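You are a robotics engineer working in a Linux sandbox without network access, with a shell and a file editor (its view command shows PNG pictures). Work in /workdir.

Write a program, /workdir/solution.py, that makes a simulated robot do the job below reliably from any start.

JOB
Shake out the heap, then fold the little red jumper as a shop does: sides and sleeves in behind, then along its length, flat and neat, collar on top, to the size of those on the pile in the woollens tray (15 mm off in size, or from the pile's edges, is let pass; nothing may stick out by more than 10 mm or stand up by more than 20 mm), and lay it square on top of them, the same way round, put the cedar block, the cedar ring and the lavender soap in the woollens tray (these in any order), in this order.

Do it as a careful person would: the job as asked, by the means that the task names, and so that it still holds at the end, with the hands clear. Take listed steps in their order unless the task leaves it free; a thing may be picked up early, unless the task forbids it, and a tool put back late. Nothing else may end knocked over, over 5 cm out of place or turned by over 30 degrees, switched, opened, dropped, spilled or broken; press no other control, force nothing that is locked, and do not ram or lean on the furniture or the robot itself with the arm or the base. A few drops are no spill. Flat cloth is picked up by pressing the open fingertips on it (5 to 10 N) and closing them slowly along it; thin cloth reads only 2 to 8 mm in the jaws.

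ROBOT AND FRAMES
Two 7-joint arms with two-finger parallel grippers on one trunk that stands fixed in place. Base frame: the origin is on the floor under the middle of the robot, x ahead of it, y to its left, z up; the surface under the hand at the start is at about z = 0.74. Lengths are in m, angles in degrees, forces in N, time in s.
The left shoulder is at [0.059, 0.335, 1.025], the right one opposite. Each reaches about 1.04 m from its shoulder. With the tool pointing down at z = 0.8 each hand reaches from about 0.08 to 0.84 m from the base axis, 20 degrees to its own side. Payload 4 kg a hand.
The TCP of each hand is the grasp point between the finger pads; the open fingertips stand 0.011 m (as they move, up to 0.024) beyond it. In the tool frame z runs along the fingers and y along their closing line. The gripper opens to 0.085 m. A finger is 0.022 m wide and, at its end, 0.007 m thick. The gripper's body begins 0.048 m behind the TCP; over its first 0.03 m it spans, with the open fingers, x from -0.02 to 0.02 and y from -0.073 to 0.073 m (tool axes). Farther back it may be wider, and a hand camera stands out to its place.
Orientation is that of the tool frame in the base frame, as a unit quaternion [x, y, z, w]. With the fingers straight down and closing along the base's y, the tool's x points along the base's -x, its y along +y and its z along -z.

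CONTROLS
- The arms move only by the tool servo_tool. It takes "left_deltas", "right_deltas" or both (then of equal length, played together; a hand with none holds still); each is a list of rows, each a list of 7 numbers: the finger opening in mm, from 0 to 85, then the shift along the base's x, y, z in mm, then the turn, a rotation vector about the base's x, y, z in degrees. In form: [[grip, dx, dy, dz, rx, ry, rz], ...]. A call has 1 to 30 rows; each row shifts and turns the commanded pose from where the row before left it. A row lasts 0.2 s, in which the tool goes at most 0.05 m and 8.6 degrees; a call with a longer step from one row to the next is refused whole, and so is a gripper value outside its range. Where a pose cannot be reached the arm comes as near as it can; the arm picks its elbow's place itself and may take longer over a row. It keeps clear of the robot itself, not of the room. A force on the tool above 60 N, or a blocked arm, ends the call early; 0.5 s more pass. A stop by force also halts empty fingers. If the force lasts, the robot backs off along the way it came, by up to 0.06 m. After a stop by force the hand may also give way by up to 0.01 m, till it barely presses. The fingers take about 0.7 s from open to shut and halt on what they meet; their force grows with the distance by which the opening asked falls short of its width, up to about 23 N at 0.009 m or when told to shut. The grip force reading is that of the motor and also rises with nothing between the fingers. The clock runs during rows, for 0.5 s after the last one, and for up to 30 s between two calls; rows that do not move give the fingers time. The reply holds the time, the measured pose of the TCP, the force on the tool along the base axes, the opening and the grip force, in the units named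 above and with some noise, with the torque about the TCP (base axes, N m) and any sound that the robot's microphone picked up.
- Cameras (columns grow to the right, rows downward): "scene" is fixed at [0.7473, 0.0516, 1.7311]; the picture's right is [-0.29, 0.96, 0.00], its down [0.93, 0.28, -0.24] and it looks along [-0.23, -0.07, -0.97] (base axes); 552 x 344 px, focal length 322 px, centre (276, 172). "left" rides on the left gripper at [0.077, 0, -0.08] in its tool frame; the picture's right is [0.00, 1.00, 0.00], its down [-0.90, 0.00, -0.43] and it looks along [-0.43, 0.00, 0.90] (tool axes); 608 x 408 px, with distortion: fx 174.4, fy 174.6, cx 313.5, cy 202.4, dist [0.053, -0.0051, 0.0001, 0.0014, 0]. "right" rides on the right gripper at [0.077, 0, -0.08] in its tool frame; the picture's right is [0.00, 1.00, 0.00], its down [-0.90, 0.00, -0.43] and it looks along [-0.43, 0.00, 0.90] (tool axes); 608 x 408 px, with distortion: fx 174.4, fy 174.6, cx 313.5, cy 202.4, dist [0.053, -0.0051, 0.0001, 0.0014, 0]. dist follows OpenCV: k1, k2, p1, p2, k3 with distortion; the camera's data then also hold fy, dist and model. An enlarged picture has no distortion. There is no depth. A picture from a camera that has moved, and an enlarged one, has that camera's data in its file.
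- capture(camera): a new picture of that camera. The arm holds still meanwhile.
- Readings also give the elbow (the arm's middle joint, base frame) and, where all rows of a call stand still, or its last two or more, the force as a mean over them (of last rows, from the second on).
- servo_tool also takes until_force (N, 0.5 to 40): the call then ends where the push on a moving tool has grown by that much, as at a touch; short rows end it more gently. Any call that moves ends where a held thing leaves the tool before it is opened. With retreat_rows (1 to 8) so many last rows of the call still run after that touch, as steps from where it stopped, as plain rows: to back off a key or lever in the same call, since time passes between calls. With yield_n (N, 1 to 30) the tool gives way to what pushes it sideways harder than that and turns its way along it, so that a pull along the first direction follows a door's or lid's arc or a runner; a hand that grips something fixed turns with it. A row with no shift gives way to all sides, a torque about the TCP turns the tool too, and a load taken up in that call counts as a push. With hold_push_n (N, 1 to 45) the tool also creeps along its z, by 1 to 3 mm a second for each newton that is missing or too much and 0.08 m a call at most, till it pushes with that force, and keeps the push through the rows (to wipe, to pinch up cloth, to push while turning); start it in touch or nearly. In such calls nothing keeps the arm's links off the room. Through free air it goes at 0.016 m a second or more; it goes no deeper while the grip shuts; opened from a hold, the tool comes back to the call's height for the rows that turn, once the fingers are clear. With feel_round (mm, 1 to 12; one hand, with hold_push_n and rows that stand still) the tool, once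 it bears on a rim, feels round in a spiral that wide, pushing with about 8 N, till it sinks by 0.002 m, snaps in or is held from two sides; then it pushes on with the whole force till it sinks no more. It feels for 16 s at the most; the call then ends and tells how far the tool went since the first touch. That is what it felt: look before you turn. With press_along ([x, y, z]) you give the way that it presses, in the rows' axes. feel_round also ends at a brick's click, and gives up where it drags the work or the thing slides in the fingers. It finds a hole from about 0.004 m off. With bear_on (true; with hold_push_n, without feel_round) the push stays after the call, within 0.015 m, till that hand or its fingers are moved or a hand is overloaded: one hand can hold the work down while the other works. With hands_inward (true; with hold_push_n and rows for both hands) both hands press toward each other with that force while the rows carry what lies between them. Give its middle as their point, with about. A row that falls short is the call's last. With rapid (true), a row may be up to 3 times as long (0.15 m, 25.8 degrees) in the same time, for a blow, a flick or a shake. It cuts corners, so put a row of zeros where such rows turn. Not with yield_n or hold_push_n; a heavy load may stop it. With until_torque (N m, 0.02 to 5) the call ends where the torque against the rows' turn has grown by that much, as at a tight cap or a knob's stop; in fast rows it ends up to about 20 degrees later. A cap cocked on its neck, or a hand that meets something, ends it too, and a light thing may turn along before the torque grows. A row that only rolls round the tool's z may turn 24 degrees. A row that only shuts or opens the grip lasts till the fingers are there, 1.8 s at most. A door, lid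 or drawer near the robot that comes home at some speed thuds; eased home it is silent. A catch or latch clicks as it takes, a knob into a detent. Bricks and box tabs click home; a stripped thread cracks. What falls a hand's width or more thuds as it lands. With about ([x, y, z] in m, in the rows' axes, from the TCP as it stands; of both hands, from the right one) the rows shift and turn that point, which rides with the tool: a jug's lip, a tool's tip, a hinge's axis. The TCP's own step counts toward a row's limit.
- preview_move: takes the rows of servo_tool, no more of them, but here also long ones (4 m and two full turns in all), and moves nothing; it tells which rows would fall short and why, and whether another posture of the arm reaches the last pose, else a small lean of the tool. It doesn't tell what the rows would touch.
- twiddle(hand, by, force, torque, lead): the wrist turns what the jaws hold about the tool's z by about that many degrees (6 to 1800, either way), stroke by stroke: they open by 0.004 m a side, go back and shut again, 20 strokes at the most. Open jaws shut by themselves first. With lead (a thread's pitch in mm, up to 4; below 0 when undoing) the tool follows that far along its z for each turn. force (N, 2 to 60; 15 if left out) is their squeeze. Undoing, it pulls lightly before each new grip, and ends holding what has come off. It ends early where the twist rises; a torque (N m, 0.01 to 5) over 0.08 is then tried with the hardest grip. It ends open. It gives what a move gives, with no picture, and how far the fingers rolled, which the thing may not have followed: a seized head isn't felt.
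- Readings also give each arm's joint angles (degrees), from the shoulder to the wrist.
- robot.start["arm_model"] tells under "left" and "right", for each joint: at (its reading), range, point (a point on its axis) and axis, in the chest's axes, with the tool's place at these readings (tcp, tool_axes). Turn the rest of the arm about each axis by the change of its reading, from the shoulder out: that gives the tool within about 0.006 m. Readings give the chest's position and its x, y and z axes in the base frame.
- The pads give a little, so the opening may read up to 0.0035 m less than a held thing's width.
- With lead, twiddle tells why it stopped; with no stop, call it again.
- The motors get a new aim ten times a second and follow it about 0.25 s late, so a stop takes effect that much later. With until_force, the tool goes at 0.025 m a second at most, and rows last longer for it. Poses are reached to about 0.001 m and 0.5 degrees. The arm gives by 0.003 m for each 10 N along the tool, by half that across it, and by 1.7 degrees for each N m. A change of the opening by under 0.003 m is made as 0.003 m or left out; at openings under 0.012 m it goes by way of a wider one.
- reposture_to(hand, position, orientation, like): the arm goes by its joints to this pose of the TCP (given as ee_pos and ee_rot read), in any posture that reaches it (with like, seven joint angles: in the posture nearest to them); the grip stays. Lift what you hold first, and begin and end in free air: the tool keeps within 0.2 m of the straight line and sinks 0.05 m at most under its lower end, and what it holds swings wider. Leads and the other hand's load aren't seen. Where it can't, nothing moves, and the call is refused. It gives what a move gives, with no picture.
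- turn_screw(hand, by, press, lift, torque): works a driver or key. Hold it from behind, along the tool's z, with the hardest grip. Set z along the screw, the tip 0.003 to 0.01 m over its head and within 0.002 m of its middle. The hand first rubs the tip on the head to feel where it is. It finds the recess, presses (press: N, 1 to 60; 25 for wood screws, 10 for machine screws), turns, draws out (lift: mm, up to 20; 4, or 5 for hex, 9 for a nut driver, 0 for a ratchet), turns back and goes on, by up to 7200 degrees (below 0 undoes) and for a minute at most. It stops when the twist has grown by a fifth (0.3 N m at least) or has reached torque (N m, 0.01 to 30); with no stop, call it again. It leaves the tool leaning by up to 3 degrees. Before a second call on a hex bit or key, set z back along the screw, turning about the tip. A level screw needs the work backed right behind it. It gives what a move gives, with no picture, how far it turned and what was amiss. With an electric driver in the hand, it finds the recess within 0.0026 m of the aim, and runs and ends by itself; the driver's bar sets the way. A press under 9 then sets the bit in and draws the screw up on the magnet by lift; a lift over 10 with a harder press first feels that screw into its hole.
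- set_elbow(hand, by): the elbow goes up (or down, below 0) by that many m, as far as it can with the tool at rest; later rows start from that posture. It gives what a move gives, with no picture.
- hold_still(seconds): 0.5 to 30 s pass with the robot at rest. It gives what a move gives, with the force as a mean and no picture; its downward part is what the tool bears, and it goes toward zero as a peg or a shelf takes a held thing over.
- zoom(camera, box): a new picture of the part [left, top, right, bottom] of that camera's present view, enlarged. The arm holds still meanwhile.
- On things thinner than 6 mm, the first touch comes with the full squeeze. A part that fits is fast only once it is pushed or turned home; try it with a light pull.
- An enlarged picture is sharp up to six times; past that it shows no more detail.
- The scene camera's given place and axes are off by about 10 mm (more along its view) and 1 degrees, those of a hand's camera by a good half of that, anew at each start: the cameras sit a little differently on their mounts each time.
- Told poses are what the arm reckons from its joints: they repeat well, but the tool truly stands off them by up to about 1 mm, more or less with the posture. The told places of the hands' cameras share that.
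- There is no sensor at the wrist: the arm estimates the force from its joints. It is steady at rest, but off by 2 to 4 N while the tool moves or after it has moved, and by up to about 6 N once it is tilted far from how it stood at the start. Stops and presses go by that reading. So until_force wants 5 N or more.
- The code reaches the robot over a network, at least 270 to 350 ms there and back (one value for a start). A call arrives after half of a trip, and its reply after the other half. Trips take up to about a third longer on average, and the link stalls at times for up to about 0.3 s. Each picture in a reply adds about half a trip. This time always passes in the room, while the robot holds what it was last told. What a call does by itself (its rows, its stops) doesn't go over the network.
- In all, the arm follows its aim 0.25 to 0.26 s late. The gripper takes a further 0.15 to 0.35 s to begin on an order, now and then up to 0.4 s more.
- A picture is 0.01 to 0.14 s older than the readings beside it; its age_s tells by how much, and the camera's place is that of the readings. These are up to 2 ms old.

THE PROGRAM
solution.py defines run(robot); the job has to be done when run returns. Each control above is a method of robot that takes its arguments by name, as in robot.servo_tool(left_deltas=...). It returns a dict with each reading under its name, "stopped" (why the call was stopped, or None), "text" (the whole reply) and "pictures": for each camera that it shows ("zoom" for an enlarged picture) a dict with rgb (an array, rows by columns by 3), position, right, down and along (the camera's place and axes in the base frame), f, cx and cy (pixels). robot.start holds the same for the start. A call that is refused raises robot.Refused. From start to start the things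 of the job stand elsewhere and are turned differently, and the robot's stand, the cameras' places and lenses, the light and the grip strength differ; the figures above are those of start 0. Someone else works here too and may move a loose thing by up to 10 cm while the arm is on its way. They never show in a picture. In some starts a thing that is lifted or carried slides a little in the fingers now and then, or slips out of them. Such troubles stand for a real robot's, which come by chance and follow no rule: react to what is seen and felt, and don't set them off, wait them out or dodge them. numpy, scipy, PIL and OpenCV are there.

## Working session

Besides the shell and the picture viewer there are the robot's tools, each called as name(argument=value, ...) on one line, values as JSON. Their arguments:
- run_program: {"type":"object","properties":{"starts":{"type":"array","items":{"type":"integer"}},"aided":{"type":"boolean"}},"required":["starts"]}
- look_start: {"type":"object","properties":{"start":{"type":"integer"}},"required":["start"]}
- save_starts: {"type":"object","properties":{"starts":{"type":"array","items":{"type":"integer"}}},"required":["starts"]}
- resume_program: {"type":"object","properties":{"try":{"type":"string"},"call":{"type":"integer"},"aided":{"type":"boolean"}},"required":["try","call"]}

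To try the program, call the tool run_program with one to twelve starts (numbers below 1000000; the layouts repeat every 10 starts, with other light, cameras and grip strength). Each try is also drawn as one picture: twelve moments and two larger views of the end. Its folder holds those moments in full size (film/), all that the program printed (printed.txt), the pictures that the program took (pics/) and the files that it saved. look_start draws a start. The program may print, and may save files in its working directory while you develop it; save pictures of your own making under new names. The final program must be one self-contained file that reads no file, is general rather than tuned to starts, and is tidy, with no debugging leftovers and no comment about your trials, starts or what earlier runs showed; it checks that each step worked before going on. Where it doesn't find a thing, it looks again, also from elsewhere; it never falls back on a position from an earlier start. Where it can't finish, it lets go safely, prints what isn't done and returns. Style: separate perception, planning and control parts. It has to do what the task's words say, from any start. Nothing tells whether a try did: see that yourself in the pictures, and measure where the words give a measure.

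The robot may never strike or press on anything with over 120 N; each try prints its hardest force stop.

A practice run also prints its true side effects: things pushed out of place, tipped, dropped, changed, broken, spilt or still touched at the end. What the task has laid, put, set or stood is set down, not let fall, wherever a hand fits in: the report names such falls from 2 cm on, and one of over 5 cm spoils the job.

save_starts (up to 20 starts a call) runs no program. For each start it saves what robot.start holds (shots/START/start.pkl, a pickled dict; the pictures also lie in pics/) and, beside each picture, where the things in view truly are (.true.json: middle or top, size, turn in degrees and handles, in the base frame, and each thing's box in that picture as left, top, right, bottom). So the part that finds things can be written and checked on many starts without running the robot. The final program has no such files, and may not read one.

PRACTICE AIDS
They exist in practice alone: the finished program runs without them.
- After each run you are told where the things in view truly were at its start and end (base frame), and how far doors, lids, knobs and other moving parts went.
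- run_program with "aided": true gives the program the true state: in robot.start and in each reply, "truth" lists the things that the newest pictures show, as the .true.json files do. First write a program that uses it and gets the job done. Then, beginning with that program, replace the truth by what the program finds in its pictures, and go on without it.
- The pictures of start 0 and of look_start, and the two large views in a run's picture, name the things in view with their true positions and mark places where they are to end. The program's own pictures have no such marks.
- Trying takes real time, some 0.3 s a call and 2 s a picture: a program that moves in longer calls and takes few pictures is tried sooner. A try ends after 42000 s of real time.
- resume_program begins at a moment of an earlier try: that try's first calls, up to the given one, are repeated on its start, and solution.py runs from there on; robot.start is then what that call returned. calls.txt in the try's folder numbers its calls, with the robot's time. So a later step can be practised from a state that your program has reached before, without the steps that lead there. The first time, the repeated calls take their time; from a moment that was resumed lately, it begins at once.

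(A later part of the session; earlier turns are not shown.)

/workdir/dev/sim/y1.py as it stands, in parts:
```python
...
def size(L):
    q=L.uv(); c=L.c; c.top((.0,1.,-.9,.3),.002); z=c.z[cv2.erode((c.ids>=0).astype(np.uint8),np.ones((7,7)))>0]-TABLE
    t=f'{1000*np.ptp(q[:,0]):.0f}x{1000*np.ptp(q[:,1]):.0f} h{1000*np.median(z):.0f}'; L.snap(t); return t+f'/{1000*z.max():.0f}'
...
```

```bash
cd /workdir/dev; cat src/30_tool.py src/35_paths.py
```

```text
# ---------------------------------------------------------------- planning

UPPER_ARM, FOREARM = 0.421, 0.314
WRIST = 0.3095               # from the wrist's centre to the TCP
ARM_SPAN = (0.295, 0.705)    # the wrist stays between these distances from its shoulder
WRIST_BEND = 94              # and is bent no more than this
FAST, BRISK, EASY, SLOW = 0.12, 0.075, 0.045, 0.02   # metres a row


@dataclass
class Aim:
    """Where a hand is to be; what is None stays as it is."""
    pos: np.ndarray = None
    rot: Rotation = None
    grip: float = None


@dataclass
class Step:
    """A straight stretch of the path of one hand or both."""
    aims: dict
    speed: float = EASY
    rows: int = 1


def leant(rot, lean, toward):
    """The orientation with its fingers swung toward an azimuth."""
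    x, y = heading(toward)
    return Rotation.from_rotvec(np.radians(lean) * np.array([y, -x, 0])) * rot


def tool(camera, lean=0.0, toward=None):
    """Fingers down with the camera on the side of an azimuth, then leant toward that or another azimuth."""
    upright = Rotation.from_euler("z", camera, degrees=True) * Rotation.from_euler("x", 180, degrees=True)
    return leant(upright, lean, camera if toward is None else toward)


def camera_side(rot):
    return azimuth(rot.apply([0, 1, 0])) + 90


def outward(hand, xy):
    return azimuth(xy[:2] - SHOULDER[hand][:2])


def yaw(hand, aim):
    """The camera's azimuth, counted so that the last joint doesn't pass half a turn."""
    out = outward(hand, aim.pos)
    return out + wrap(camera_side(aim.rot) - out)


def reaches(hand, xy, rot):
    return ARM_SPAN[0] < norm(tips_at(xy, 0.03, rot) - WRIST * rot.apply(UP) - SHOULDER[hand]) < ARM_SPAN[1]


def within_reach(hand, pos, rot):
    """The orientation, leant from or toward the shoulder just as far as the arm's span and its wrist need."""
    out, fingers = pos - SHOULDER[hand], rot.apply(UP)
    leans = np.radians(np.arange(-100, 30, 0.25))
    angles = np.maximum(np.arccos(np.clip(fingers @ unit(out), -1, 1)) + leans, 0)
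    ahead = norm(out) * np.cos(angles) - WRIST
    span = np.hypot(ahead, norm(out) * np.sin(angles))
    slant = np.arccos(np.clip((FOREARM ** 2 + span ** 2 - UPPER_ARM ** 2) / (2 * FOREARM * span), -1, 1))
    easy = (ARM_SPAN[0] < span) & (span < ARM_SPAN[1]) & (np.arccos(ahead / span) - slant < np.radians(WRIST_BEND))
    lean = min(leans[easy], key=abs, default=leans[np.argmin(span)])
    return Rotation.from_rotvec(unit(np.cross(out, fingers)) * lean) * rot


def tip_reach(opening):
    """How far the fingertips stand beyond the TCP."""
    return float(np.interp(opening, [0, 20, 40, 60, 85], [0.0237, 0.0237, 0.0221, 0.0186, 0.0105]))


def tips_at(xy, height, rot, opening=0):
    """The TCP's place that brings the fingertips over xy with their lowest corner at that height."""
    corner = np.abs(rot.as_matrix()[2, :2]) @ [0.011, 0.007 + opening / 2000]
    return above(xy, height + corner) - tip_reach(opening) * rot.apply(UP)


def single(hand, xy, height, rot, grip=None):
    """One hand with its fingertips at a place."""
    for _ in range(4):
        rot = within_reach(hand, tips_at(xy, height, rot), rot)
    return {hand: Aim(tips_at(xy, height, rot), rot, grip)}


@dataclass
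class Hold:
    """Cloth between both hands: where they took it, the azimuth of their line, which runs from the right hand
    to the left one, how far apart they are and the side of each one's camera, counted from that line."""
    middle: np.ndarray
    line: float
    span: float
    cameras: dict

    def between(self, points, lean=12.0, pitch=0.0):
        """The fingertips at points (x, y, height); they lean together and, by `pitch`, to the line's right."""
        line, aims = azimuth(points["left"] - points["right"]), {}
        for hand, point in points.items():
            rot = leant(tool(line + self.cameras[hand], lean, line + 90 + 90 * SIDE[hand]), pitch, line - 90)
            aims.update(single(hand, point[:2], point[2], rot))
        return aims

    def at(self, middle, height, line=90.0, **leans):
        half = self.span / 2 * heading(line)
        return self.between({hand: np.r_[middle + SIDE[hand] * half, height] for hand in HANDS}, **leans)


def pause(hands, rows, grip=None):
    return Step({hand: Aim(grip=grip) for hand in hands}, rows=rows)


def raised(aims, by, grip=None):
    return {hand: Aim(aim.pos + by * UP, aim.rot, grip) for hand, aim in aims.items()}


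def let_go(aims, opening=28):
    """Opens the hands where they stand and lifts them off."""
    return [pause(aims, 1, opening), pause(aims, 3), Step(raised(aims, 0.045), 0.025), Step(raised(aims, 0.13, 85), EASY)]


REST = Aim(np.array([0.40, 0.30, 1.05]), tool(-30, 10))


def lookout(xy):
    """A hand's pose for a picture of the table round a point."""
    return Aim(np.array([max(xy[0] - 0.05, 0.42), xy[1], 1.12]), tool(0, 7))


@dataclass
class Pinch:
    """A pinch of cloth: its middle on the table, the tool's orientation and the opening it starts from."""
    xy: np.ndarray
    rot: Rotation
    opening: float
    inward: float             # the azimuth in which a second try moves
    floor: float = -0.003     # the height that the fingertips are sent to

    def bolder(self):
        """The pinch for another try: wider, deeper and farther in."""
        return replace(self, xy=self.xy + 0.007 * heading(self.inward), floor=self.floor - 0.001,
                       opening=min(80, self.opening + 14))


def pinch_tool(hand, xy, camera, lean=0.0):
    """Jaws level and the camera toward an azimuth, swung and leant from there as little as the reach needs."""
    off = wrap(outward(hand, xy) - camera, 180)
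    choices = [(np.clip(off, -swing, swing), tilt) for swing in range(0, 61, 5) for tilt in range(-22, 44, 2)]
    for swing, tilt in sorted(choices, key=lambda choice: 2 * abs(choice[0]) + abs(choice[1] - lean)):
        if reaches(hand, xy, tool(camera + swing, tilt)):
            return tool(camera + swing, tilt)
    raise Setback(f"the {hand} hand can't reach the cloth")


def pinch_steps(pinches):
    """The step to a place over the cloth, and those that go down onto it with open fingers
    and shut them slowly, the fingertips keeping their height."""
    def stage(part, lift=0.0, lagging=0.0):
        creep = 0.0016 * (part == 0)     # a row that only shuts would wait for the fingers
        return {hand: Aim(tips_at(p.xy + creep * heading(camera_side(p.rot)), p.floor + lift, p.rot,
                                  min(part + lagging, 1) * p.opening), p.rot, part * p.opening)
                for hand, p in pinches.items()}

    count = 4 if max(p.opening for p in pinches.values()) > 50 else 3
    closing = [Step(stage(1 - row / count, lagging=1 / count)) for row in range(1, count + 1)]
    return Step(stage(1, 0.1), 0.1), [Step(stage(1, 0.04), EASY), Step(stage(1), SLOW), Step(stage(1)),
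                                      *closing, Step(stage(0), rows=2)]


# --- shaking out and laying flat

LANE = 0.46          # the jumper is drawn out along this line across the table
FACING = {"left": 180, "right": 0}
HEM_NEAR, HEM_FAR = Frame(np.array([0.305, -0.325]), -8), Frame(np.array([0.68, -0.39]), 180)


def end_pinch(hand, end, camera, lean=0.0):
    """A pinch across the end of a strand of cloth, the camera as near an azimuth as that allows."""
    out = outward(hand, end.xy)
    camera = out + np.clip(wrap(camera - out) + np.clip(wrap(end.angle - camera, 180), -40, 40), -155, 155)
    return Pinch(end.xy, pinch_tool(hand, end.xy, camera, lean), 70, end.angle + 180)


def shake(at, height, times):
    """Up and down; `at` gives the hands' aims for a height."""
    top = at(height)
    return [Step(top, 0.1), *[pause(top, 1), Step(at(height - 0.1), FAST), pause(top, 1), Step(top, FAST)] * times]


def draw_path(start, height, shakes):
    """The right hand lets the jumper hang, shakes it and lays it down along the lane."""
    def hanging(h):
        return single("right", [LANE, -0.19 - height], h, tool(-90, 45))

    laid = single("right", [LANE, -0.2], 0.025, tool(-70, 15))
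    return [Step(raised({"right": start}, 0.1), 0.06), *shake(hanging, height, shakes), pause(laid, 2),
            Step(laid, BRISK), *let_go(laid, 70)]


def cuff_pinches(strand):
    return {"left": end_pinch("left", strand.left, -90, 15), "right": end_pinch("right", strand.right, 90)}


def cuff_path(hold, start):
    """Both hands spread the sleeves, shake the body down and lay it with the hem trailing toward the robot."""
    hold = replace(hold, span=np.clip(hold.span + 0.02, 0.64, 0.73), cameras=FACING)

    def spread(x, height):
        return hold.at([x, -0.16 - hold.span / 2], height, lean=12 - 25 * height, pitch=20)

    lay = [Step(spread(*place), 0.05) for place in ((0.29, 0.36), (0.49, 0.22), (0.655, 0.03))]
    return [Step(raised(start, 0.08), 0.06), *shake(lambda h: spread(0.40, h), 0.41, 2),
            Step(spread(0.29, 0.41), 0.05), pause(HANDS, 2), *lay, *let_go(lay[-1].aims, 50)]


def hem_pinches(hem):
    """Both hands across the hem, near its corners; a shallow pinch leaves the hem flat when it is let go."""
    line, pinches = 90 + wrap(hem.frame.angle, 180), {}
    for hand in HANDS:
        xy = hem.frame.world([0, 0.003]) + SIDE[hand] * (hem.width / 2 - 0.014) * heading(line)
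        pinches[hand] = Pinch(xy, pinch_tool(hand, xy, line + FACING[hand], 10), 32, hem.frame.angle)
    return pinches


def hem_path(hold, frame, goal):
    """Both hands lift the hem, shake the body and draw it out flat in the frame `goal`."""
    hold = replace(hold, span=HEM_WIDTH - 0.024)
    first, line = (90 + wrap(f.angle, 180) for f in (frame, goal))
    high, start = np.array([0.45, -0.39]), goal.world([0, 0.455])
    laid = hold.at(goal.world([0, 0.013]), 0.012, line)
    return [Step(hold.at(frame.world([0, 0.07]), 0.13, first), 0.06),
            *shake(lambda h: hold.at(high, h, line, pitch=15), 0.53, 1),
            Step(hold.at(start, 0.47, line), 0.05), pause(HANDS, 1), Step(hold.at(start, 0.40, line), 0.04),
            Step(laid, 0.055), *let_go(laid)]


def sleeve_pinch(body):
    """A pinch of the left sleeve where it trails past the shoulder."""
    hand, xy = "right" if body.left > 0 else "left", body.trailing_sleeve()
    if xy is None:
        raise Setback("a sleeve lies hidden at the shoulder")
    return {hand: Pinch(xy, pinch_tool(hand, xy, wrap(body.collar.angle, 180)), 70, body.collar.angle + 180)}


def sleeve_path(body):
    """The hand that holds the left sleeve slides it out from the shoulder."""
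    (hand, pinch), = sleeve_pinch(body).items()
    slide = [Step(single(hand, body.collar.world([body.left * u, v]), height, pinch.rot), 0.035)
             for u, v, height in ((0.2, 0.385, 0.02), (0.26, 0.345, 0.03))]
    return slide + let_go(slide[-1].aims, 50)


def retreat_path(aims, holding):
    """Of these hands, those holding cloth lay it down on the free side of the table; another goes along above."""
    x, y, _ = np.transpose([aims[hand].pos for hand in holding])
    across = np.array([LANE - x.mean(), min(max(0, -0.6 - y.mean()), -0.25 - y.max()), 0])
    high = {hand: Aim(np.r_[aim.pos[:2], max(aim.pos[2], TABLE + 0.35)], aim.rot) for hand, aim in aims.items()}
    over = {hand: Aim(aim.pos + across, aim.rot) for hand, aim in high.items()}
    low = {hand: Aim(above(over[hand].pos, 0.07), over[hand].rot) for hand in holding}
    return [Step(high), Step(over), Step(low)]


# --- folding the sides in

@dataclass
class SideFold:
    """Both sides and sleeves go in behind in one move: the jumper, front up, is pinched at shoulder and hem
    on the one fold line and lifted, so that this side falls behind it. It is then lowered to and fro:
    the other sleeve is laid first, the other side over that, and the chest on top."""
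    shoulder: tuple = (0.092, 0.320)    # where the hands pinch, (u, v)
    hem: tuple = (0.076, 0.020)
    opening: float = 44
    pull: float = 0.007                 # how far each hand draws the fold line taut
    sleeve_turn: float = 0.385          # the hands' heights as the sleeve's fold and the other side's fold touch down
    side_turn: tuple = (0.199, 0.156)
    sleeve_shift: float = 0.03          # how far toward the hem the sleeve is laid
    speed: float = 0.04

    def pinches(self, body):
        side = body.left
        places = sorted([body.collar.world(np.multiply(self.shoulder, [side, 1])),
                         body.hem.world(np.multiply(self.hem, [side, 1]))], key=lambda xy: xy[0])
        camera, middle = azimuth(places[1] - places[0]), np.mean(places, axis=0)
        return {hand: Pinch(xy, pinch_tool(hand, xy, camera), self.opening, azimuth(middle - xy))
                for hand, xy in zip(HANDS, places)}

    def path(self, hold, body):
        """The steps from the pinch on, and the frame in which they lay the strip."""
        frame, side = body.hem, body.left
        hands = ("right", "left") if side > 0 else ("left", "right")
        angle, middle = (-22, [0.47, -0.33]) if side > 0 else (60, [0.46, -0.38])
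        goal = Frame(middle - 0.18 * heading(angle), angle)
        half, hem_half = self.shoulder[0], self.hem[0]
        first = self.hem[1] - self.pull

        def at(frame, us, heights, shift=0.0):
            length = np.sqrt((hold.span + 2 * self.pull) ** 2 - np.ptp(us) ** 2 - np.ptp(heights) ** 2)
            return hold.between({hand: np.r_[frame.world([side * u, v - shift]), height] for hand, u, v, height
                                 in zip(hands, us, (first + length, first), heights)}, lean=0)

        def between(part):
            turned = frame.angle + part * wrap(goal.angle - frame.angle)
            centre = frame.world([0, 0.17]) + part * (goal.world([0, 0.17]) - frame.world([0, 0.17]))
            return Frame(centre - 0.17 * heading(turned), turned)

        drop = self.side_turn[0] - self.side_turn[1]
        out = self.sleeve_turn - self.side_turn[0] - half
        start = out - (0.49 - self.sleeve_turn)
        count = 1 + int(abs(wrap(goal.angle - frame.angle)) / 15)
        lift = [Step(at(frame, (0.07, 0.05), (0.12, 0.12)), 0.06), Step(at(frame, (0, 0), (0.32, 0.32)), BRISK),
                *[Step(at(between(part), (start, start), [0.53] * 2, part * self.sleeve_shift), 0.07)
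                  for part in np.arange(count + 1) / count],
                pause(HANDS, 3)]
        laid = at(goal, (half, hem_half), (0.02, 0.02))
        lay = [at(goal, (start, start), (0.49, 0.49 - drop / 2), self.sleeve_shift),
               at(goal, (out, out), (self.sleeve_turn, self.sleeve_turn - drop / 2), self.sleeve_shift),
               at(goal, (-half, -hem_half), self.side_turn), laid]
        return [*lift, *[Step(aims, self.speed) for aims in lay], *let_go(laid)], goal


# --- folding along the length, onto the pile

@dataclass
class LengthFold:
    """The strip is pinched at both edges half way along and lifted, so that its halves hang back to back.
    They are drawn onto the pile from its far side, the collar's half on top."""
    top: float = 0.158                  # from the pinches to the top of the collar
    inset: float = 0.024
    opening: float = 80
    lean: float = 16
    landing: tuple = ((0.24, 0.19), (0.15, 0.14), (0.06, 0.07), (0.0, 0.025))    # (way still to go, height)
    ridge: float = -0.05                # where the hands end, from the pile's middle
    speed: float = 0.04

    def pinches(self, strip):
        frame, v = strip.hem, strip.neck[1] - self.top
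        edges = np.minimum(np.median(strip.sides(v + np.linspace(-0.04, 0.04, 9)), axis=1), strip.chest)
        pinches = {}
        for (hand, side), edge in zip(SIDE.items(), edges):
            xy = frame.world([side * (edge - self.inset), v])
            pinches[hand] = Pinch(xy, pinch_tool(hand, xy, frame.angle - 90, 14 * side), self.opening,
                                  frame.angle - 90 * side)
        return pinches

    def path(self, hold, strip, pile):
        """The steps from the pinch on."""
        shift = strip.hem.local(hold.middle)[0] - (strip.chest[0] - strip.chest[1]) / 2
        turn = hold.line - strip.hem.angle

        def over_pile(way, height):
            return hold.at(pile.world([shift, self.ridge + way]), PILE_TOP + height, pile.angle + turn, lean=self.lean)

        lay = [Step(over_pile(*place), self.speed) for place in self.landing]
        return [Step(hold.at(hold.middle, 0.23, hold.line, lean=self.lean), self.speed),
                Step(over_pile(self.landing[0][0], 0.23), EASY), pause(HANDS, 3), *lay, *let_go(lay[-1].aims)]


PAT_PLACES = [(0.046, -0.066), (-0.046, -0.066), (-0.046, -0.03), (0.046, -0.03)]


def pat_path(xy, pile, depth=0.01, opening=40):
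    """The left hand's open fingertips press the packet down at a place."""
    def at(height):
        rot = tool(pile.angle - 90 * PAT_TURN)
        return {"left": Aim(tips_at(xy, PILE_TOP + height, rot, opening), rot, opening)}

    return [Step(at(0.065), BRISK), Step(at(depth), 0.025), pause(["left"], 1), Step(at(0.065), EASY)]


PAT_TURN = 0
```

```bash
cd /workdir/dev; cat src/40_grasp.py src/50_control.py e8.py dry.py var.py devwrap.py
```

```text
GRASP_LEAN = 30
CARRY_HEIGHT = 0.04


@dataclass
class Grasp:
    """A grasp of a small thing: the camera's side, which the fingers lean to, and the width between them."""
    hand: str
    xy: np.ndarray
    camera: float
    width: float

    def at(self, height, grip=None):
        """The hand with the thing's foot at that height."""
        rot = tool(self.camera, GRASP_LEAN)
        tips = self.xy + 0.004 * heading(self.camera)
        return {self.hand: Aim(tips_at(tips, height + 0.0025, rot, self.width), rot, grip)}

    def possible(self):
        return reaches(self.hand, self.xy, tool(self.camera, GRASP_LEAN))


def plan_grasp(hand, thing, others):
    """The grasp with most room for the fingers, by the thing's ends if it can; None if it is out of reach."""
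    length, width, _ = 1000 * np.array(THING_SIZE[thing.name])
    out = outward(hand, thing.xy)
    sides = [(thing.angle + 90, length), (thing.angle, width)] if length > width else \
        [(out + turn, width) for turn in (0, 30, -30, 60, -60)]
    grasps = [Grasp(hand, thing.xy, out + wrap(camera - out, 180), across) for camera, across in sides]

    def room(grasp):
        fingers = Frame(grasp.xy, grasp.camera).world(np.outer([1, -1], [grasp.width / 2000 + 0.012, 0]))
        return min([0.045] + [norm(finger - other.xy) for finger in fingers for other in others])

    return max(filter(Grasp.possible, grasps), key=room, default=None)


def plan_parking(grasp, thing, others, tray):
    """A free place beyond the tray for a thing in the right hand, turned so that the left one can take it."""
    camera = -25 if grasp.width > 33 or thing.name == "cedar ring" else 65
    spots = [np.array([tray.corners()[:, 0].max() + ahead, y]) for ahead in (0.06, 0.09, 0.12)
             for y in np.arange(-0.06, 0.17, 0.02)]
    places = [replace(grasp, xy=xy, camera=camera) for xy in spots]
    return max(filter(Grasp.possible, places), key=lambda p: min([0.09] + [norm(p.xy - o.xy) for o in others]))


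def plan_berth(grasp, tray, pile, others):
    """A free place for a thing in the left hand in the tray's strip left of the pile, and the way in."""
    beside = tray.frame.local(pile.corners())[:, 0].max() + 0.003
    middle = (beside + tray.size[0] / 2 - TRAY_WALL) / 2
    berths = [tray.frame.world([middle, v]) for v in np.arange(-0.06, 0.09, 0.012)]
    berth = max(berths, key=lambda xy: min([0.066] + [norm(xy - other.xy) for other in others]))
    entry = tray.frame.world([middle + 0.015, tray.size[1] / 2 + 0.05])
    return replace(grasp, xy=berth, camera=tray.frame.angle - 90), entry


# ----------------------------------------------------------------- control

class Arms:
    """Plays steps as servo rows, keeps the commanded poses and takes pictures."""

    POSTURE = {"left": [-5, 35, -50, 88, 15, 65, 10], "right": [-95, 25, -115, 100, 28, 72, -20]}

    def __init__(self, robot):
        self.robot = robot
        self.reply = robot.start
        self.settled = set()
        self.mount = {hand: np.zeros(6) for hand in HANDS}
        self.aim = {hand: Aim(*self.measured(hand), min(85.0, round(self.width(hand)))) for hand in HANDS}

    def measured(self, hand):
        return np.array(self.reply[hand + "_ee_pos"]), Rotation.from_quat(self.reply[hand + "_ee_rot"])

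    def width(self, hand):
        return 1000 * self.reply[hand + "_width"]

    def holds(self, hand):
        return self.aim[hand].grip == 0 and self.width(hand) > 0.7

    def tips(self, hand):
        aim = self.aim[hand]
        return aim.pos + tip_reach(aim.grip) * aim.rot.apply(UP)

    def look(self, camera):
        return View(self.robot.capture(camera=camera)["pictures"][camera], self.mount[camera])

    def look_closer(self, camera, view, points):
        """An enlarged picture of the points; `view` is that camera's present view."""
        reply = self.robot.zoom(camera=camera, box=view.box(points))
        return View(reply["pictures"]["zoom"], self.mount[camera])

    def reposture(self, hand, aim):
        """Takes a free hand to a pose in its working posture, from which servo moves let it drift."""
        pos, rot = self.measured(hand)
        if hand in self.settled and norm(pos - aim.pos) < 0.005 and (rot * aim.rot.inv()).magnitude() < 0.02:
            return
        try:
            self.reply = self.robot.reposture_to(hand=hand, position=aim.pos.tolist(),
                                                 orientation=aim.rot.as_quat().tolist(), like=self.POSTURE[hand])
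            self.aim[hand] = Aim(*self.measured(hand), self.aim[hand].grip)
        except self.robot.Refused:
            self.go(Step({hand: aim}, BRISK))
        self.settled.add(hand)

    def move(self, *steps, touching=False, longest=13, **options):
        """Plays the steps in calls of `longest` rows at most. Returns None if all went through, else why they ended."""
        hands = [hand for hand in HANDS if any(hand in step.aims for step in steps)]
        track = [{hand: self.aim[hand] for hand in hands}]
        for step in steps:
            track += self._divide(track[-1], step)
        calls = np.array_split(np.arange(1, len(track)), -(-(len(track) - 1) // longest))
        for rows in calls:
            ended = self._play([track[row] for row in rows], touching or rows is not calls[-1], options)
            if ended:
                return ended
        return None

    def go(self, *steps, **options):
        """Plays steps that have to go through."""
        ended = self.move(*steps, **options)
        if ended:
            raise Setback(f"a move ended early: {ended}")

    def travel(self, hand, aim, speed=BRISK):
        """Takes a free hand to a pose in free air, by way of its working posture if it falls short."""
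        if self.move(Step({hand: aim}, speed)):
            self.reposture(hand, aim)

    def pinch(self, pinches):
        """Pinches cloth with one hand or both from above it; returns the hands that came up empty."""
        if self.move(*pinch_steps(pinches)[1], touching=True):
            self.move(pause(pinches, 1, 0), pause(pinches, 1), touching=True)
        return [hand for hand in pinches if not self.holds(hand)]

    def hold(self):
        """How both hands hold the cloth."""
        left, right = (self.tips(hand)[:2] for hand in HANDS)
        line = azimuth(left - right) % 360
        return Hold((left + right) / 2, line, norm(left - right),
                    {hand: camera_side(self.aim[hand].rot) - line for hand in HANDS})

    @staticmethod
    def _stride(a, b):
        return b.pos - a.pos, (b.rot * a.rot.inv()).as_rotvec(degrees=True)

    def _divide(self, start, step):
        """The poses of a step, row by row."""
        turn_limit = 8.4 if step.speed <= EASY else 22.0
        count = step.rows
        while True:
            poses = [{} for _ in range(count)]
            worst = 0.0
            for hand, first in start.items():
                given = {k: v for k, v in vars(step.aims.get(hand, Aim())).items() if v is not None}
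                goal = replace(first, **given)
                goal.rot = within_reach(hand, goal.pos, goal.rot)
                shift, turn = self._stride(first, goal)
                if abs(yaw(hand, goal) - yaw(hand, first)) > 180 and norm(turn) > 90:
                    turn *= 1 - 360 / norm(turn)
                last = first
                for row, pose in enumerate(poses, 1):
                    part = row / count
                    pos = first.pos + part * shift
                    rot = within_reach(hand, pos, Rotation.from_rotvec(part * turn, degrees=True) * first.rot)
                    pose[hand] = Aim(pos, rot, first.grip + part * (goal.grip - first.grip))
                    moved, turned = self._stride(last, pose[hand])
                    worst = max(worst, norm(moved) / step.speed, norm(turned) / turn_limit)
                    last = pose[hand]
            if worst <= 1 or count >= 120:
                return poses
            count = min(120, max(count + 1, int(np.ceil(count * worst))))

    def _play(self, poses, touching, options):
        rows = {}
        for hand in poses[0]:
            aims = [self.aim[hand]] + [pose[hand] for pose in poses]
            strides = [self._stride(a, b) for a, b in zip(aims, aims[1:])]
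            rows[hand + "_deltas"] = [[float(np.clip(aim.grip, 0, 85)), *(1000 * shift).tolist(), *turn.tolist()]
                                      for aim, (shift, turn) in zip(aims[1:], strides)]
            if any(norm(shift) > 0.0499 or norm(turn) > 8.55 for shift, turn in strides):
                options = dict(options, rapid=True)
        try:
            self.reply = self.robot.servo_tool(**rows, **options)
            ended = self.reply["stopped"]
        except self.robot.Refused as refusal:
            self.reply, ended = self.robot.hold_still(seconds=0.5), str(refusal)
        self.settled -= set(poses[0])
        for hand, aim in poses[-1].items():
            miss, twist = map(norm, self._stride(aim, Aim(*self.measured(hand))))
            if miss > 0.014 or twist > 5:
                ended = ended or "fell short"
        for hand, aim in poses[-1].items():
            pos, rot = self.measured(hand)
            if ended:
                still_shut = self.aim[hand].grip == 0 and self.width(hand) < 14
                self.aim[hand] = Aim(pos, rot, 0 if still_shut else aim.grip)
            else:
                self.aim[hand] = aim if touching or norm(aim.pos - pos) < 0.0025 else replace(aim, pos=pos)
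        return ended
def variant(robot):
    return VAR.get(round(robot.start['pictures']['scene']['f'],1),0)%12
mm=lambda x:np.round(1000*np.array(x)).astype(int).tolist()
def strip_info(b): return dict(sides=mm(b.sides([.02,.06,.12,.18,.24,.3])),chest=mm(b.chest),neck=mm(b.neck),ext=mm(b.cloth.extent(b.hem).T.ravel()),ang=round(b.collar.angle-b.hem.angle,1))
def packet_info(p):
    h=p.heights-PILE_TOP if len(p.heights) else np.zeros(1); b=p.bulge()
    return dict(edges=mm(p.edges.T.ravel()),ext=mm(p.extent.T.ravel()),size=mm(np.ptp(p.edges,axis=0)),ang=round(p.collar.angle-p.pile.frame.angle,1),n=len(h),h=mm(np.percentile(h,[50,90,99,100])),bulge=None if b is None else mm(p.pile.frame.local(b)),faults=p.faults())
_diff=Cloth.differs
def _diff2(s,o,xy):
    r=_diff(s,o,xy)
    if r: print('DIFFERS',xy)
    return r
Cloth.differs=_diff2
class Exp(Job):
    def see_body(s,laid):
        b=Job.see_body(s,laid); print('body',b.hem,b.neck,round(b.collar.angle,1),b.front_up,b.lies_flat(),b.shoulder_bare()); return b
    def see_strip(s,laid):
        b=Job.see_strip(s,laid); print('strip',b.hem,strip_info(b),b.faults(s.pile.size[0])); return b
    def see_strand(s):
        b=Job.see_strand(s); print('strand',b.left,b.right,b.cuff_to_cuff); return b
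    def see_packet(s):
        p=Job.see_packet(s); print('packet',s.pile.frame,packet_info(p),s.robot.truth.get('little red jumper')); return p
    def see_pile(s): Job.see_pile(s); print(s.pile,s.tray,s.arms.mount)
    def see_stowed(s):
        t=Job.see_stowed(s); print('stowed',[(x.name,x.xy) for x in t]); return t
    def pat(s,places):
        s.clear('right')
        for xy in places:
            s.arms.move(*pat_path(xy,s.pile.frame)); s.arms.look('left'); print('pat',mm(s.pile.frame.local(xy)))
        s.arms.move(Step(raised({'left':s.arms.aim['left']},0.1,85),BRISK))
    def side_view(s):
        a=s.arms; G=s.pile.frame
        a.go(Step({'left':Aim(np.r_[G.world([0.15,0.0]),0.90],tool(-90,55),85)},BRISK)); w=a.look('left'); a.look_closer('left',w,[above(p,z) for p in s.pile.corners(0.015) for z in (0.02,0.12)]); print('side')
        a.go(Step({'left':Aim(np.r_[G.world([0.15,0.0]),1.0],tool(-90,20),85)},BRISK)); s.clear('left')
    def flatten(s):
        s.see_packet(); f=Job.flatten(s); s.side_view(); return f
    def fold_jumper(s):
        global PAT_PLACES,PAT_TURN
        k=s.k
        for n in range(2):
            J=[dict(),dict(shoulder=(.094,.318),hem=(.08,.02),side_turn=(.204,.164),sleeve_turn=.39),dict(hem=(.072,.02),side_turn=(.199,.148),sleeve_shift=.045)][(k+n)%3]
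            K=[dict(),dict(top=.154,ridge=-.051),dict(inset=.03),dict(opening=72,top=.155,ridge=-.055)][(k+n)%4]
            P=(k//2+n)%4; PAT_TURN=P%2; pat_path.__defaults__=([.01,.004][P//2],40)
            PAT_PLACES=[[(0.046, -0.066), (-0.046, -0.066), (-0.046, -0.03), (0.046, -0.03)],[(.066,-.046),(.022,-.046),(-.022,-.046),(-.066,-.046)]][PAT_TURN]
            print('ROUND',n,'J',J,'K',K,'P',P); s.side_fold,s.length_fold=SideFold(**J),LengthFold(**K)
            try:
                if n==0 and k%4==3:
                    laid=s.lay_face_up(s.shake_out()); s.bare_shoulder(laid); s.see_strip(s.fold_sides(laid))
                else: print('RESULT',s.fold_once(False))
            except Setback: print('SETBACK',_tb.format_exc()); s.release()
def run(robot):
    job=Exp(robot); job.robot=robot; job.k=variant(robot); print('variant',job.k)
    print('undone',job.do())
# ---- dry run: synthetic cloth pictures, hands kept above the real heap
import inspect as _ins
_rng=np.random.default_rng(0); _n={}
def _body(r,l):
    """outline with sleeves: 't' trailing, 'n' aside, 'f' folded"""
    def half(m):
        if m=='f': return np.array([[0,0],[.08,0],[.085,.1],[.088,.22],[.085,.28],[.082,.338],[.061,.352],[.047,.369],[0,.356]])
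        sl={'t':[[.20,.25],[.16,.43],[.11,.43],[.11,.326]],'n':[[.30,.33],[.27,.37],[.17,.3],[.128,.316]]}[m]
        return np.vstack([[[0,0]],HALF_BODY[:4],sl,HALF_BODY[5:]])
    return np.vstack([half(r),half(l)[::-1]*[-1,1]])
def _draw(s,hand,P,h=.004):
    a=s.arms; p,r=a.measured(hand); cam=dict(a.robot.start['pictures'][hand]); cam.update(position=p+r.apply([.077,0,-.08]),right=r.apply([0,1,0]),down=r.apply([-.903,0,-.43]),along=r.apply([-.43,0,.903]))
    im=np.full_like(cam['rgb'],150); v=View(cam); P=np.vstack([np.linspace(a_,b,10) for a_,b in zip(P,np.roll(P,-1,0))])
    cv2.fillPoly(im,[np.clip(v.project([above(x,h) for x in P]),-3000,3000).round().astype(np.int32)],(120,40,20))
    cam['rgb']=im; return View(cam)
_R=lambda m:_rng.uniform(-m,m); _jog=lambda f:Frame(f.origin+[_R(.006),_R(.006)],f.angle+_R(3)); _S={}
def _see(s,around=Job.WORK,height=0.004,closer=True):
    s.clear('left'); s.arms.reposture('right',lookout(around)); return Cloth(_draw(s,'right',_S['P'],_S['h']),height)
def _after(name,f):
    g=globals()[name]
    def w(*a): _S['P']=f(*a); _S['h']=.004; return g(*a)
    globals()[name]=w
_S.update(P=np.array([.46,-.32])+0.08*heading(np.arange(0,360,30)).T,h=.004)
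def _strand(*a):
    _n['d']=_n.get('d',0)+1; e=(-.88 if _n['d']%2==0 else -.7)+_R(.03); x=.46+_R(.06); return np.array([[.44,-.18],[.48,-.18],[.52,-.5],[x+.02,e],[x-.02,e],[.4,-.5]])
_after('draw_path',_strand)
_TH=np.array([[0,0],[.1285,0],[.14,.1],[.25,.18],[.38,.18],[.38,.21],[0,.206]])
_after('cuff_path',lambda *a:Frame(np.array([.37+_R(.03),-.52+_R(.03)]),_R(14)).world(np.vstack([_TH,_TH[::-1]*[-1,1]])))
def _hem(h,f,goal): _n['lay']=_n.get('lay',0)+1; return _jog(goal).world(_body('t','t'))
_after('hem_path',_hem); _after('sleeve_path',lambda b:b.hem.world(_body('n','n')))
_sp=SideFold.path
def _sp2(s,h,b):
    r=_sp(s,h,b); _S['P']=_jog(r[1]).world(_body('f','f')); return r
SideFold.path=_sp2
_lp=LengthFold.path
def _lp2(s,h,st,pile):
    _S.update(P=Frame(pile.world([0,-.275]),pile.angle).world(np.maximum(_body('f','f'),[-1,.185])),h=.075); return _lp(s,h,st,pile)
LengthFold.path=_lp2
def front_seam(view,frame,h): return 0.03 if (_n.get('lay',0)+_n['k'])%2 else 0
def _packet(s):
    s.see_tray()
    for u in (0.0,0.09): s.arms.travel("left", Aim(above(s.pile.frame.world([u, -0.07]), 0.34), tool(s.pile.frame.angle), 85)); v=_draw(s,'left',_S['P'],.075) if u==0 else v
    return Packet([v,v],s.pile)
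Job.see_packet=_packet; Packet.bulge=lambda s:None; Job.see_cloth=_see
Cloth.differs=lambda s,o,xy:_rng.random()<.06
Arms.holds=lambda s,h:s.aim[h].grip==0
_tips_at=tips_at; DRY=0.115
def _high(xy,height,rot,opening=0): return _tips_at(xy,max(height,DRY) if xy[1]<-0.13 else height,rot,opening)
_fj=Exp.fold_jumper
def _fj2(s):
    global tips_at,_rng; _n['k']=s.k; _rng=np.random.default_rng(s.k); tips_at=_high; _fj(s); tips_at=_tips_at
Exp.fold_jumper=_fj2

VAR={322.0: 0, 391.9: 1, 301.6: 2, 297.3: 3, 387.3: 4, 308.5: 5, 295.2: 6, 401.3: 7, 342.0: 8, 303.6: 9, 415.2: 10, 457.0: 11, 384.5: 12, 288.3: 13, 472.6: 18, 327.2: 15, 398.6: 16, 269.2: 17, 441.4: 19}

# ---- development wrapper
import time as _time, builtins as _b, traceback as _tb
_LOG=open('log.txt','w')
np.set_printoptions(precision=3, suppress=True, linewidth=200)
def print(*a,**k): _b.print(*a,file=_LOG,flush=True)
class _Proxy:
    def __init__(s,r): s._r=r; s.start=r.start; s.Refused=r.Refused; s.n=0; s.truth={}; s._t(r.start); s.t0=_time.time()
    def _t(s,o):
        T=o.get('truth')
        if T:
            for t in (T['things'] if isinstance(T,dict) else T):
                if t['name'] not in s.truth or 'folded' not in t['name'] or t['centre'][2]>0.77: s.truth[t['name']]=t
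    def __getattr__(s,name):
        def f(**kw):
            t=_time.time(); o=getattr(s._r,name)(**kw); s.n+=1; s._t(o)
            if name in('capture','zoom'):
                j=s.truth.get('little red jumper') if o.get('truth') else None
                print(f"[{s.n}] {name} {kw['camera']}", *( ['T',str(j['own_corners']).replace(' ',''),j['neck'],j['lies_open'],j['top_z']] if j and name=='capture' else []))
            elif name=='preview_move': print(f"[{s.n}] preview",o['text'])
            else:
                n=len(kw.get('left_deltas') or kw.get('right_deltas') or [])
                hs=[h for h in HANDS if h+'_deltas' in kw or kw.get('hand')==h] or HANDS
                print(f"[{s.n}] {name[:5]} n{n}{'r' if kw.get('rapid') else ''} {_time.time()-t:.0f}s t={o['time_s']}",*[f"{h[0].upper()}{np.round(o[h+'_ee_pos'],3).tolist()} w{1000*o[h+'_width']:.1f} F{o[h+'_wrist_force']} q{np.round(o[h+'_joint angles']).astype(int).tolist()}".replace(', ',',') for h in hs])
                extra=[l for l in o['text'].split('\n') if l and not l.startswith(('time_s','left_','right_','chest','right joints allow','left joints allow','truth'))]
                if extra: print('     text:',' | '.join(extra)[:300])
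            return o
        return f
_run=run
_play0=Arms._play
def _play1(s,poses,touching,options):
    e=_play0(s,poses,touching,options)
    if e=='fell short': print('     SHORT',{h:(a.pos,round(norm(s._stride(a,Aim(*s.measured(h)))[1]),1)) for h,a in poses[-1].items()})
    return e
Arms._play=_play1
def run(robot):
    p=_Proxy(robot)
    try: _run(p)
    except Exception: print(_tb.format_exc()); _b.print('EXC',_tb.format_exc().strip().split('\n')[-1])
    print('real',round(_time.time()-p.t0))
```

```bash
cd /workdir/runs/014_start5; cat printed.txt | head -40; ls film; ls pics | head -80; sed -n 1,70p calls.txt | cut -c1-200 | tail -32
```

```text
00_0s.png
01_43s.png
02_71s.png
03_113s.png
04_160s.png
05_203s.png
06_289s.png
07_361s.png
08_500s.png
09_691s.png
10_765s.png
11_872s.png
000_left.json
000_left.png
000_right.json
000_right.png
000_scene.json
000_scene.png
006_left.json
006_left.png
008_left.json
008_left.png
011_left.json
011_left.png
013_left.json
013_left.png
017_right.json
017_right.png
019_right.json
019_right.png
022_right.json
022_right.png
024_right.json
024_right.png
030_left.json
030_left.png
035_right.json
035_right.png
038_right.json
038_right.png
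051_right.json
051_right.png
066_right.json
066_right.png
078_left.json
078_left.png
079_right.json
079_right.png
094_left.json
094_left.png
095_right.json
095_right.png
106_left.json
106_left.png
108_right.json
108_right.png
119_left.json
119_left.png
127_left.json
127_left.png
128_right.json
128_right.png
141_left.json
141_left.png
147_left.json
147_left.png
148_right.json
148_right.png
157_left.json
157_left.png
161_left.json
161_left.png
163_left.json
163_left.png
165_left.json
165_left.png
167_left.json
167_left.png
171_left.json
171_left.png
175_left.json
175_left.png
176_zoom.json
176_zoom.png
194_right.json
194_right.png
203_left.json
203_left.png
204_right.json
204_right.png
217_left.json
217_left.png
39 82.3 s capture
40 86.7 s reposture_to
41 89.3 s servo_tool
42 90.3 s servo_tool
43 92.2 s servo_tool
44 95.0 s servo_tool
45 98.7 s servo_tool
46 102.1 s servo_tool
47 106.3 s servo_tool
48 112.8 s reposture_to
49 115.8 s servo_tool
50 116.2 s capture
51 119.7 s servo_tool
52 123.0 s servo_tool
53 126.0 s servo_tool
54 129.4 s servo_tool
55 133.9 s servo_tool
56 141.1 s reposture_to
57 145.1 s servo_tool
58 145.4 s capture
59 146.1 s capture
60 150.1 s servo_tool
61 153.4 s servo_tool
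62 156.6 s servo_tool
63 160.2 s servo_tool
64 165.0 s servo_tool
65 167.5 s servo_tool
66 170.0 s reposture_to
67 177.3 s reposture_to
68 179.2 s reposture_to
69 182.5 s servo_tool
70 182.8 s capture
```

```bash
cd /workdir/runs/014_start5; python3 -c "
from PIL import Image
ims=[Image.open(p).convert('RGB') for p in ['pics/051_right.png','pics/066_right.png','pics/078_left.png','pics/094_left.png','film/03_113s.png','film/04_160s.png']]
W=1240;s=Image.new('RGB',(W,1260))
for i,m in enumerate(ims):
    m=m.resize((608,int(608*m.size[1]/m.size[0]))); s.paste(m,((i%2)*620,(i//2)*420))
s.save('/tmp/a.png')"
```

```text
(no output)
```

View /tmp/a.png

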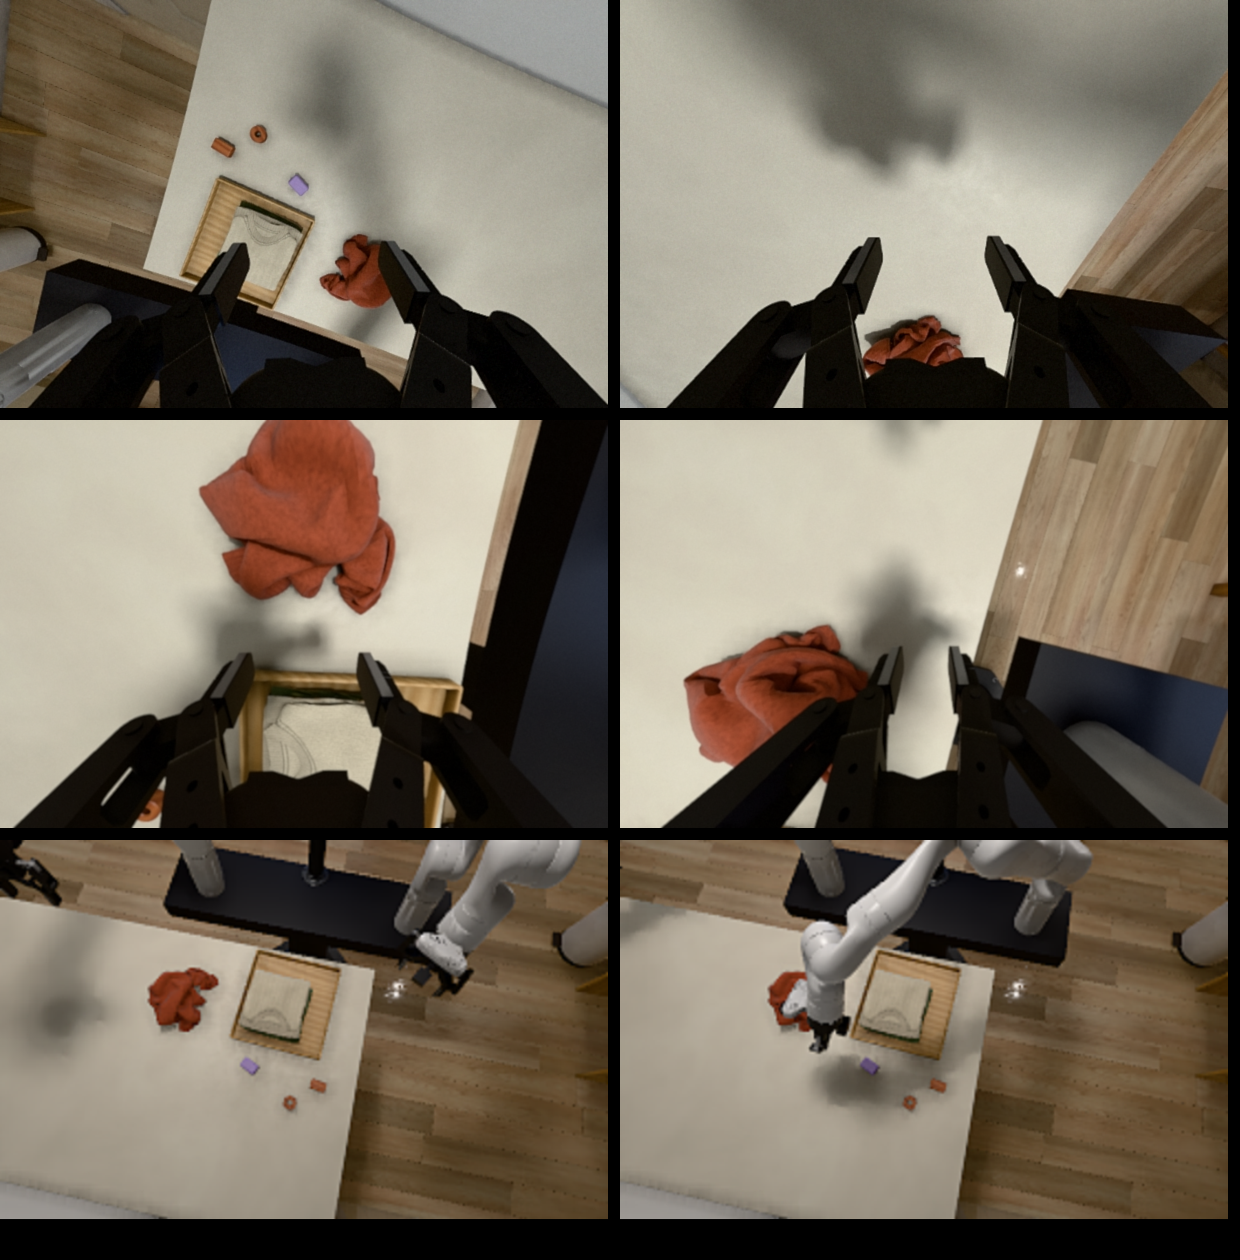

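```bash
cd /workdir/runs/014_start5; python3 -c "
from PIL import Image
import glob
ims=[Image.open(p).convert('RGB') for p in sorted(glob.glob('film/*.png'))[4:]]
s=Image.new('RGB',(1400,760))
for i,m in enumerate(ims):
    w,h=m.size; m=m.crop((int(.33*w),int(.15*h),int(.68*w),int(.75*h))).resize((345,370),Image.LANCZOS); s.paste(m,((i%4)*350,(i//4)*378))
s.save('/tmp/a.png')"; grep -n "^Box\|^packet\|^stowed\|ROUND\|text:" log.txt | cut -c1-260
```

```text
25:Box(frame=Frame(origin=array([ 0.431, -0.025]), angle=np.float64(-3.044150478754771)), size=array([0.178, 0.182])) Box(frame=Frame(origin=array([0.415, 0.007]), angle=np.float64(-2.640956850507028)), size=array([0.264, 0.281])) {'left': array([-0.011,  0.01
42:ROUND 0 J {'hem': (0.072, 0.02), 'side_turn': (0.199, 0.148), 'sleeve_shift': 0.045} K {'top': 0.154, 'ridge': -0.051} P 2
125:Box(frame=Frame(origin=array([ 0.442, -0.012]), angle=np.float64(-12.280645161620015)), size=array([0.183, 0.183])) Box(frame=Frame(origin=array([0.415, 0.006]), angle=np.float64(-2.6432513385790797)), size=array([0.262, 0.283])) {'left': array([-0.011,  0
142:packet Frame(origin=array([ 0.442, -0.012]), angle=np.float64(-12.241451896649103)) {'edges': [-87, 87, -92, 91], 'ext': [-88, 89, -91, 93], 'size': [173, 183], 'ang': np.float64(-0.2), 'n': 17325, 'h': [70, 74, 74, 74], 'bulge': None, 'faults': ["the pack
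160:packet Frame(origin=array([ 0.442, -0.012]), angle=np.float64(-12.348329061694198)) {'edges': [-87, 87, -92, 91], 'ext': [-88, 88, -91, 94], 'size': [174, 183], 'ang': np.float64(0.1), 'n': 17348, 'h': [70, 74, 74, 74], 'bulge': None, 'faults': []} {'name'
169:ROUND 1 J {} K {'inset': 0.03} P 3
259:Box(frame=Frame(origin=array([ 0.442, -0.012]), angle=np.float64(-12.176849713922072)), size=array([0.183, 0.183])) Box(frame=Frame(origin=array([0.415, 0.005]), angle=np.float64(-2.6296280689246205)), size=array([0.263, 0.283])) {'left': array([-0.011,  0
276:packet Frame(origin=array([ 0.442, -0.011]), angle=np.float64(-12.266770203889404)) {'edges': [-87, 86, -92, 91], 'ext': [-89, 87, -91, 93], 'size': [173, 183], 'ang': np.float64(0.0), 'n': 17279, 'h': [70, 74, 74, 74], 'bulge': None, 'faults': []} {'name'
294:packet Frame(origin=array([ 0.442, -0.011]), angle=np.float64(-12.255812392172603)) {'edges': [-88, 86, -92, 91], 'ext': [-89, 87, -91, 93], 'size': [173, 183], 'ang': np.float64(-0.2), 'n': 17278, 'h': [70, 74, 74, 74], 'bulge': None, 'faults': []} {'name
307:packet Frame(origin=array([ 0.442, -0.012]), angle=np.float64(-12.144690436996127)) {'edges': [-87, 86, -90, 91], 'ext': [-89, 89, -90, 93], 'size': [173, 181], 'ang': np.float64(-0.0), 'n': 17240, 'h': [70, 74, 74, 74], 'bulge': None, 'faults': ["the pack
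312:stowed []
324:     text: stopped in row 5 (left hand): the force on the tool changed by as much as was asked; the commanded pose now lies on the row's line, as far along as the tool got
331:stowed [('lavender soap', array([0.361, 0.116]))]
343:     text: stopped in row 4 (left hand): the force on the tool changed by as much as was asked; the commanded pose now lies on the row's line, as far along as the tool got
350:stowed [('lavender soap', array([0.361, 0.116]))]
357:stowed [('lavender soap', array([0.361, 0.116]))]
369:     text: stopped in row 3 (left hand): the force on the tool changed by as much as was asked; the commanded pose now lies on the row's line, as far along as the tool got
376:stowed [('lavender soap', array([0.361, 0.116]))]
383:stowed [('lavender soap', array([0.361, 0.116]))]
390:stowed [('lavender soap', array([0.361, 0.116]))]
397:stowed [('lavender soap', array([0.361, 0.116]))]
404:stowed [('lavender soap', array([0.361, 0.117]))]
411:stowed [('lavender soap', array([0.361, 0.116]))]
418:stowed [('lavender soap', array([0.361, 0.116]))]
425:stowed [('lavender soap', array([0.36 , 0.116]))]
432:stowed [('lavender soap', array([0.361, 0.116]))]
437:packet Frame(origin=array([ 0.442, -0.011]), angle=np.float64(-12.189879117811559)) {'edges': [-87, 86, -92, 91], 'ext': [-89, 88, -91, 93], 'size': [173, 183], 'ang': np.float64(-0.0), 'n': 17278, 'h': [70, 74, 74, 74], 'bulge': None, 'faults': []} {'name
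```

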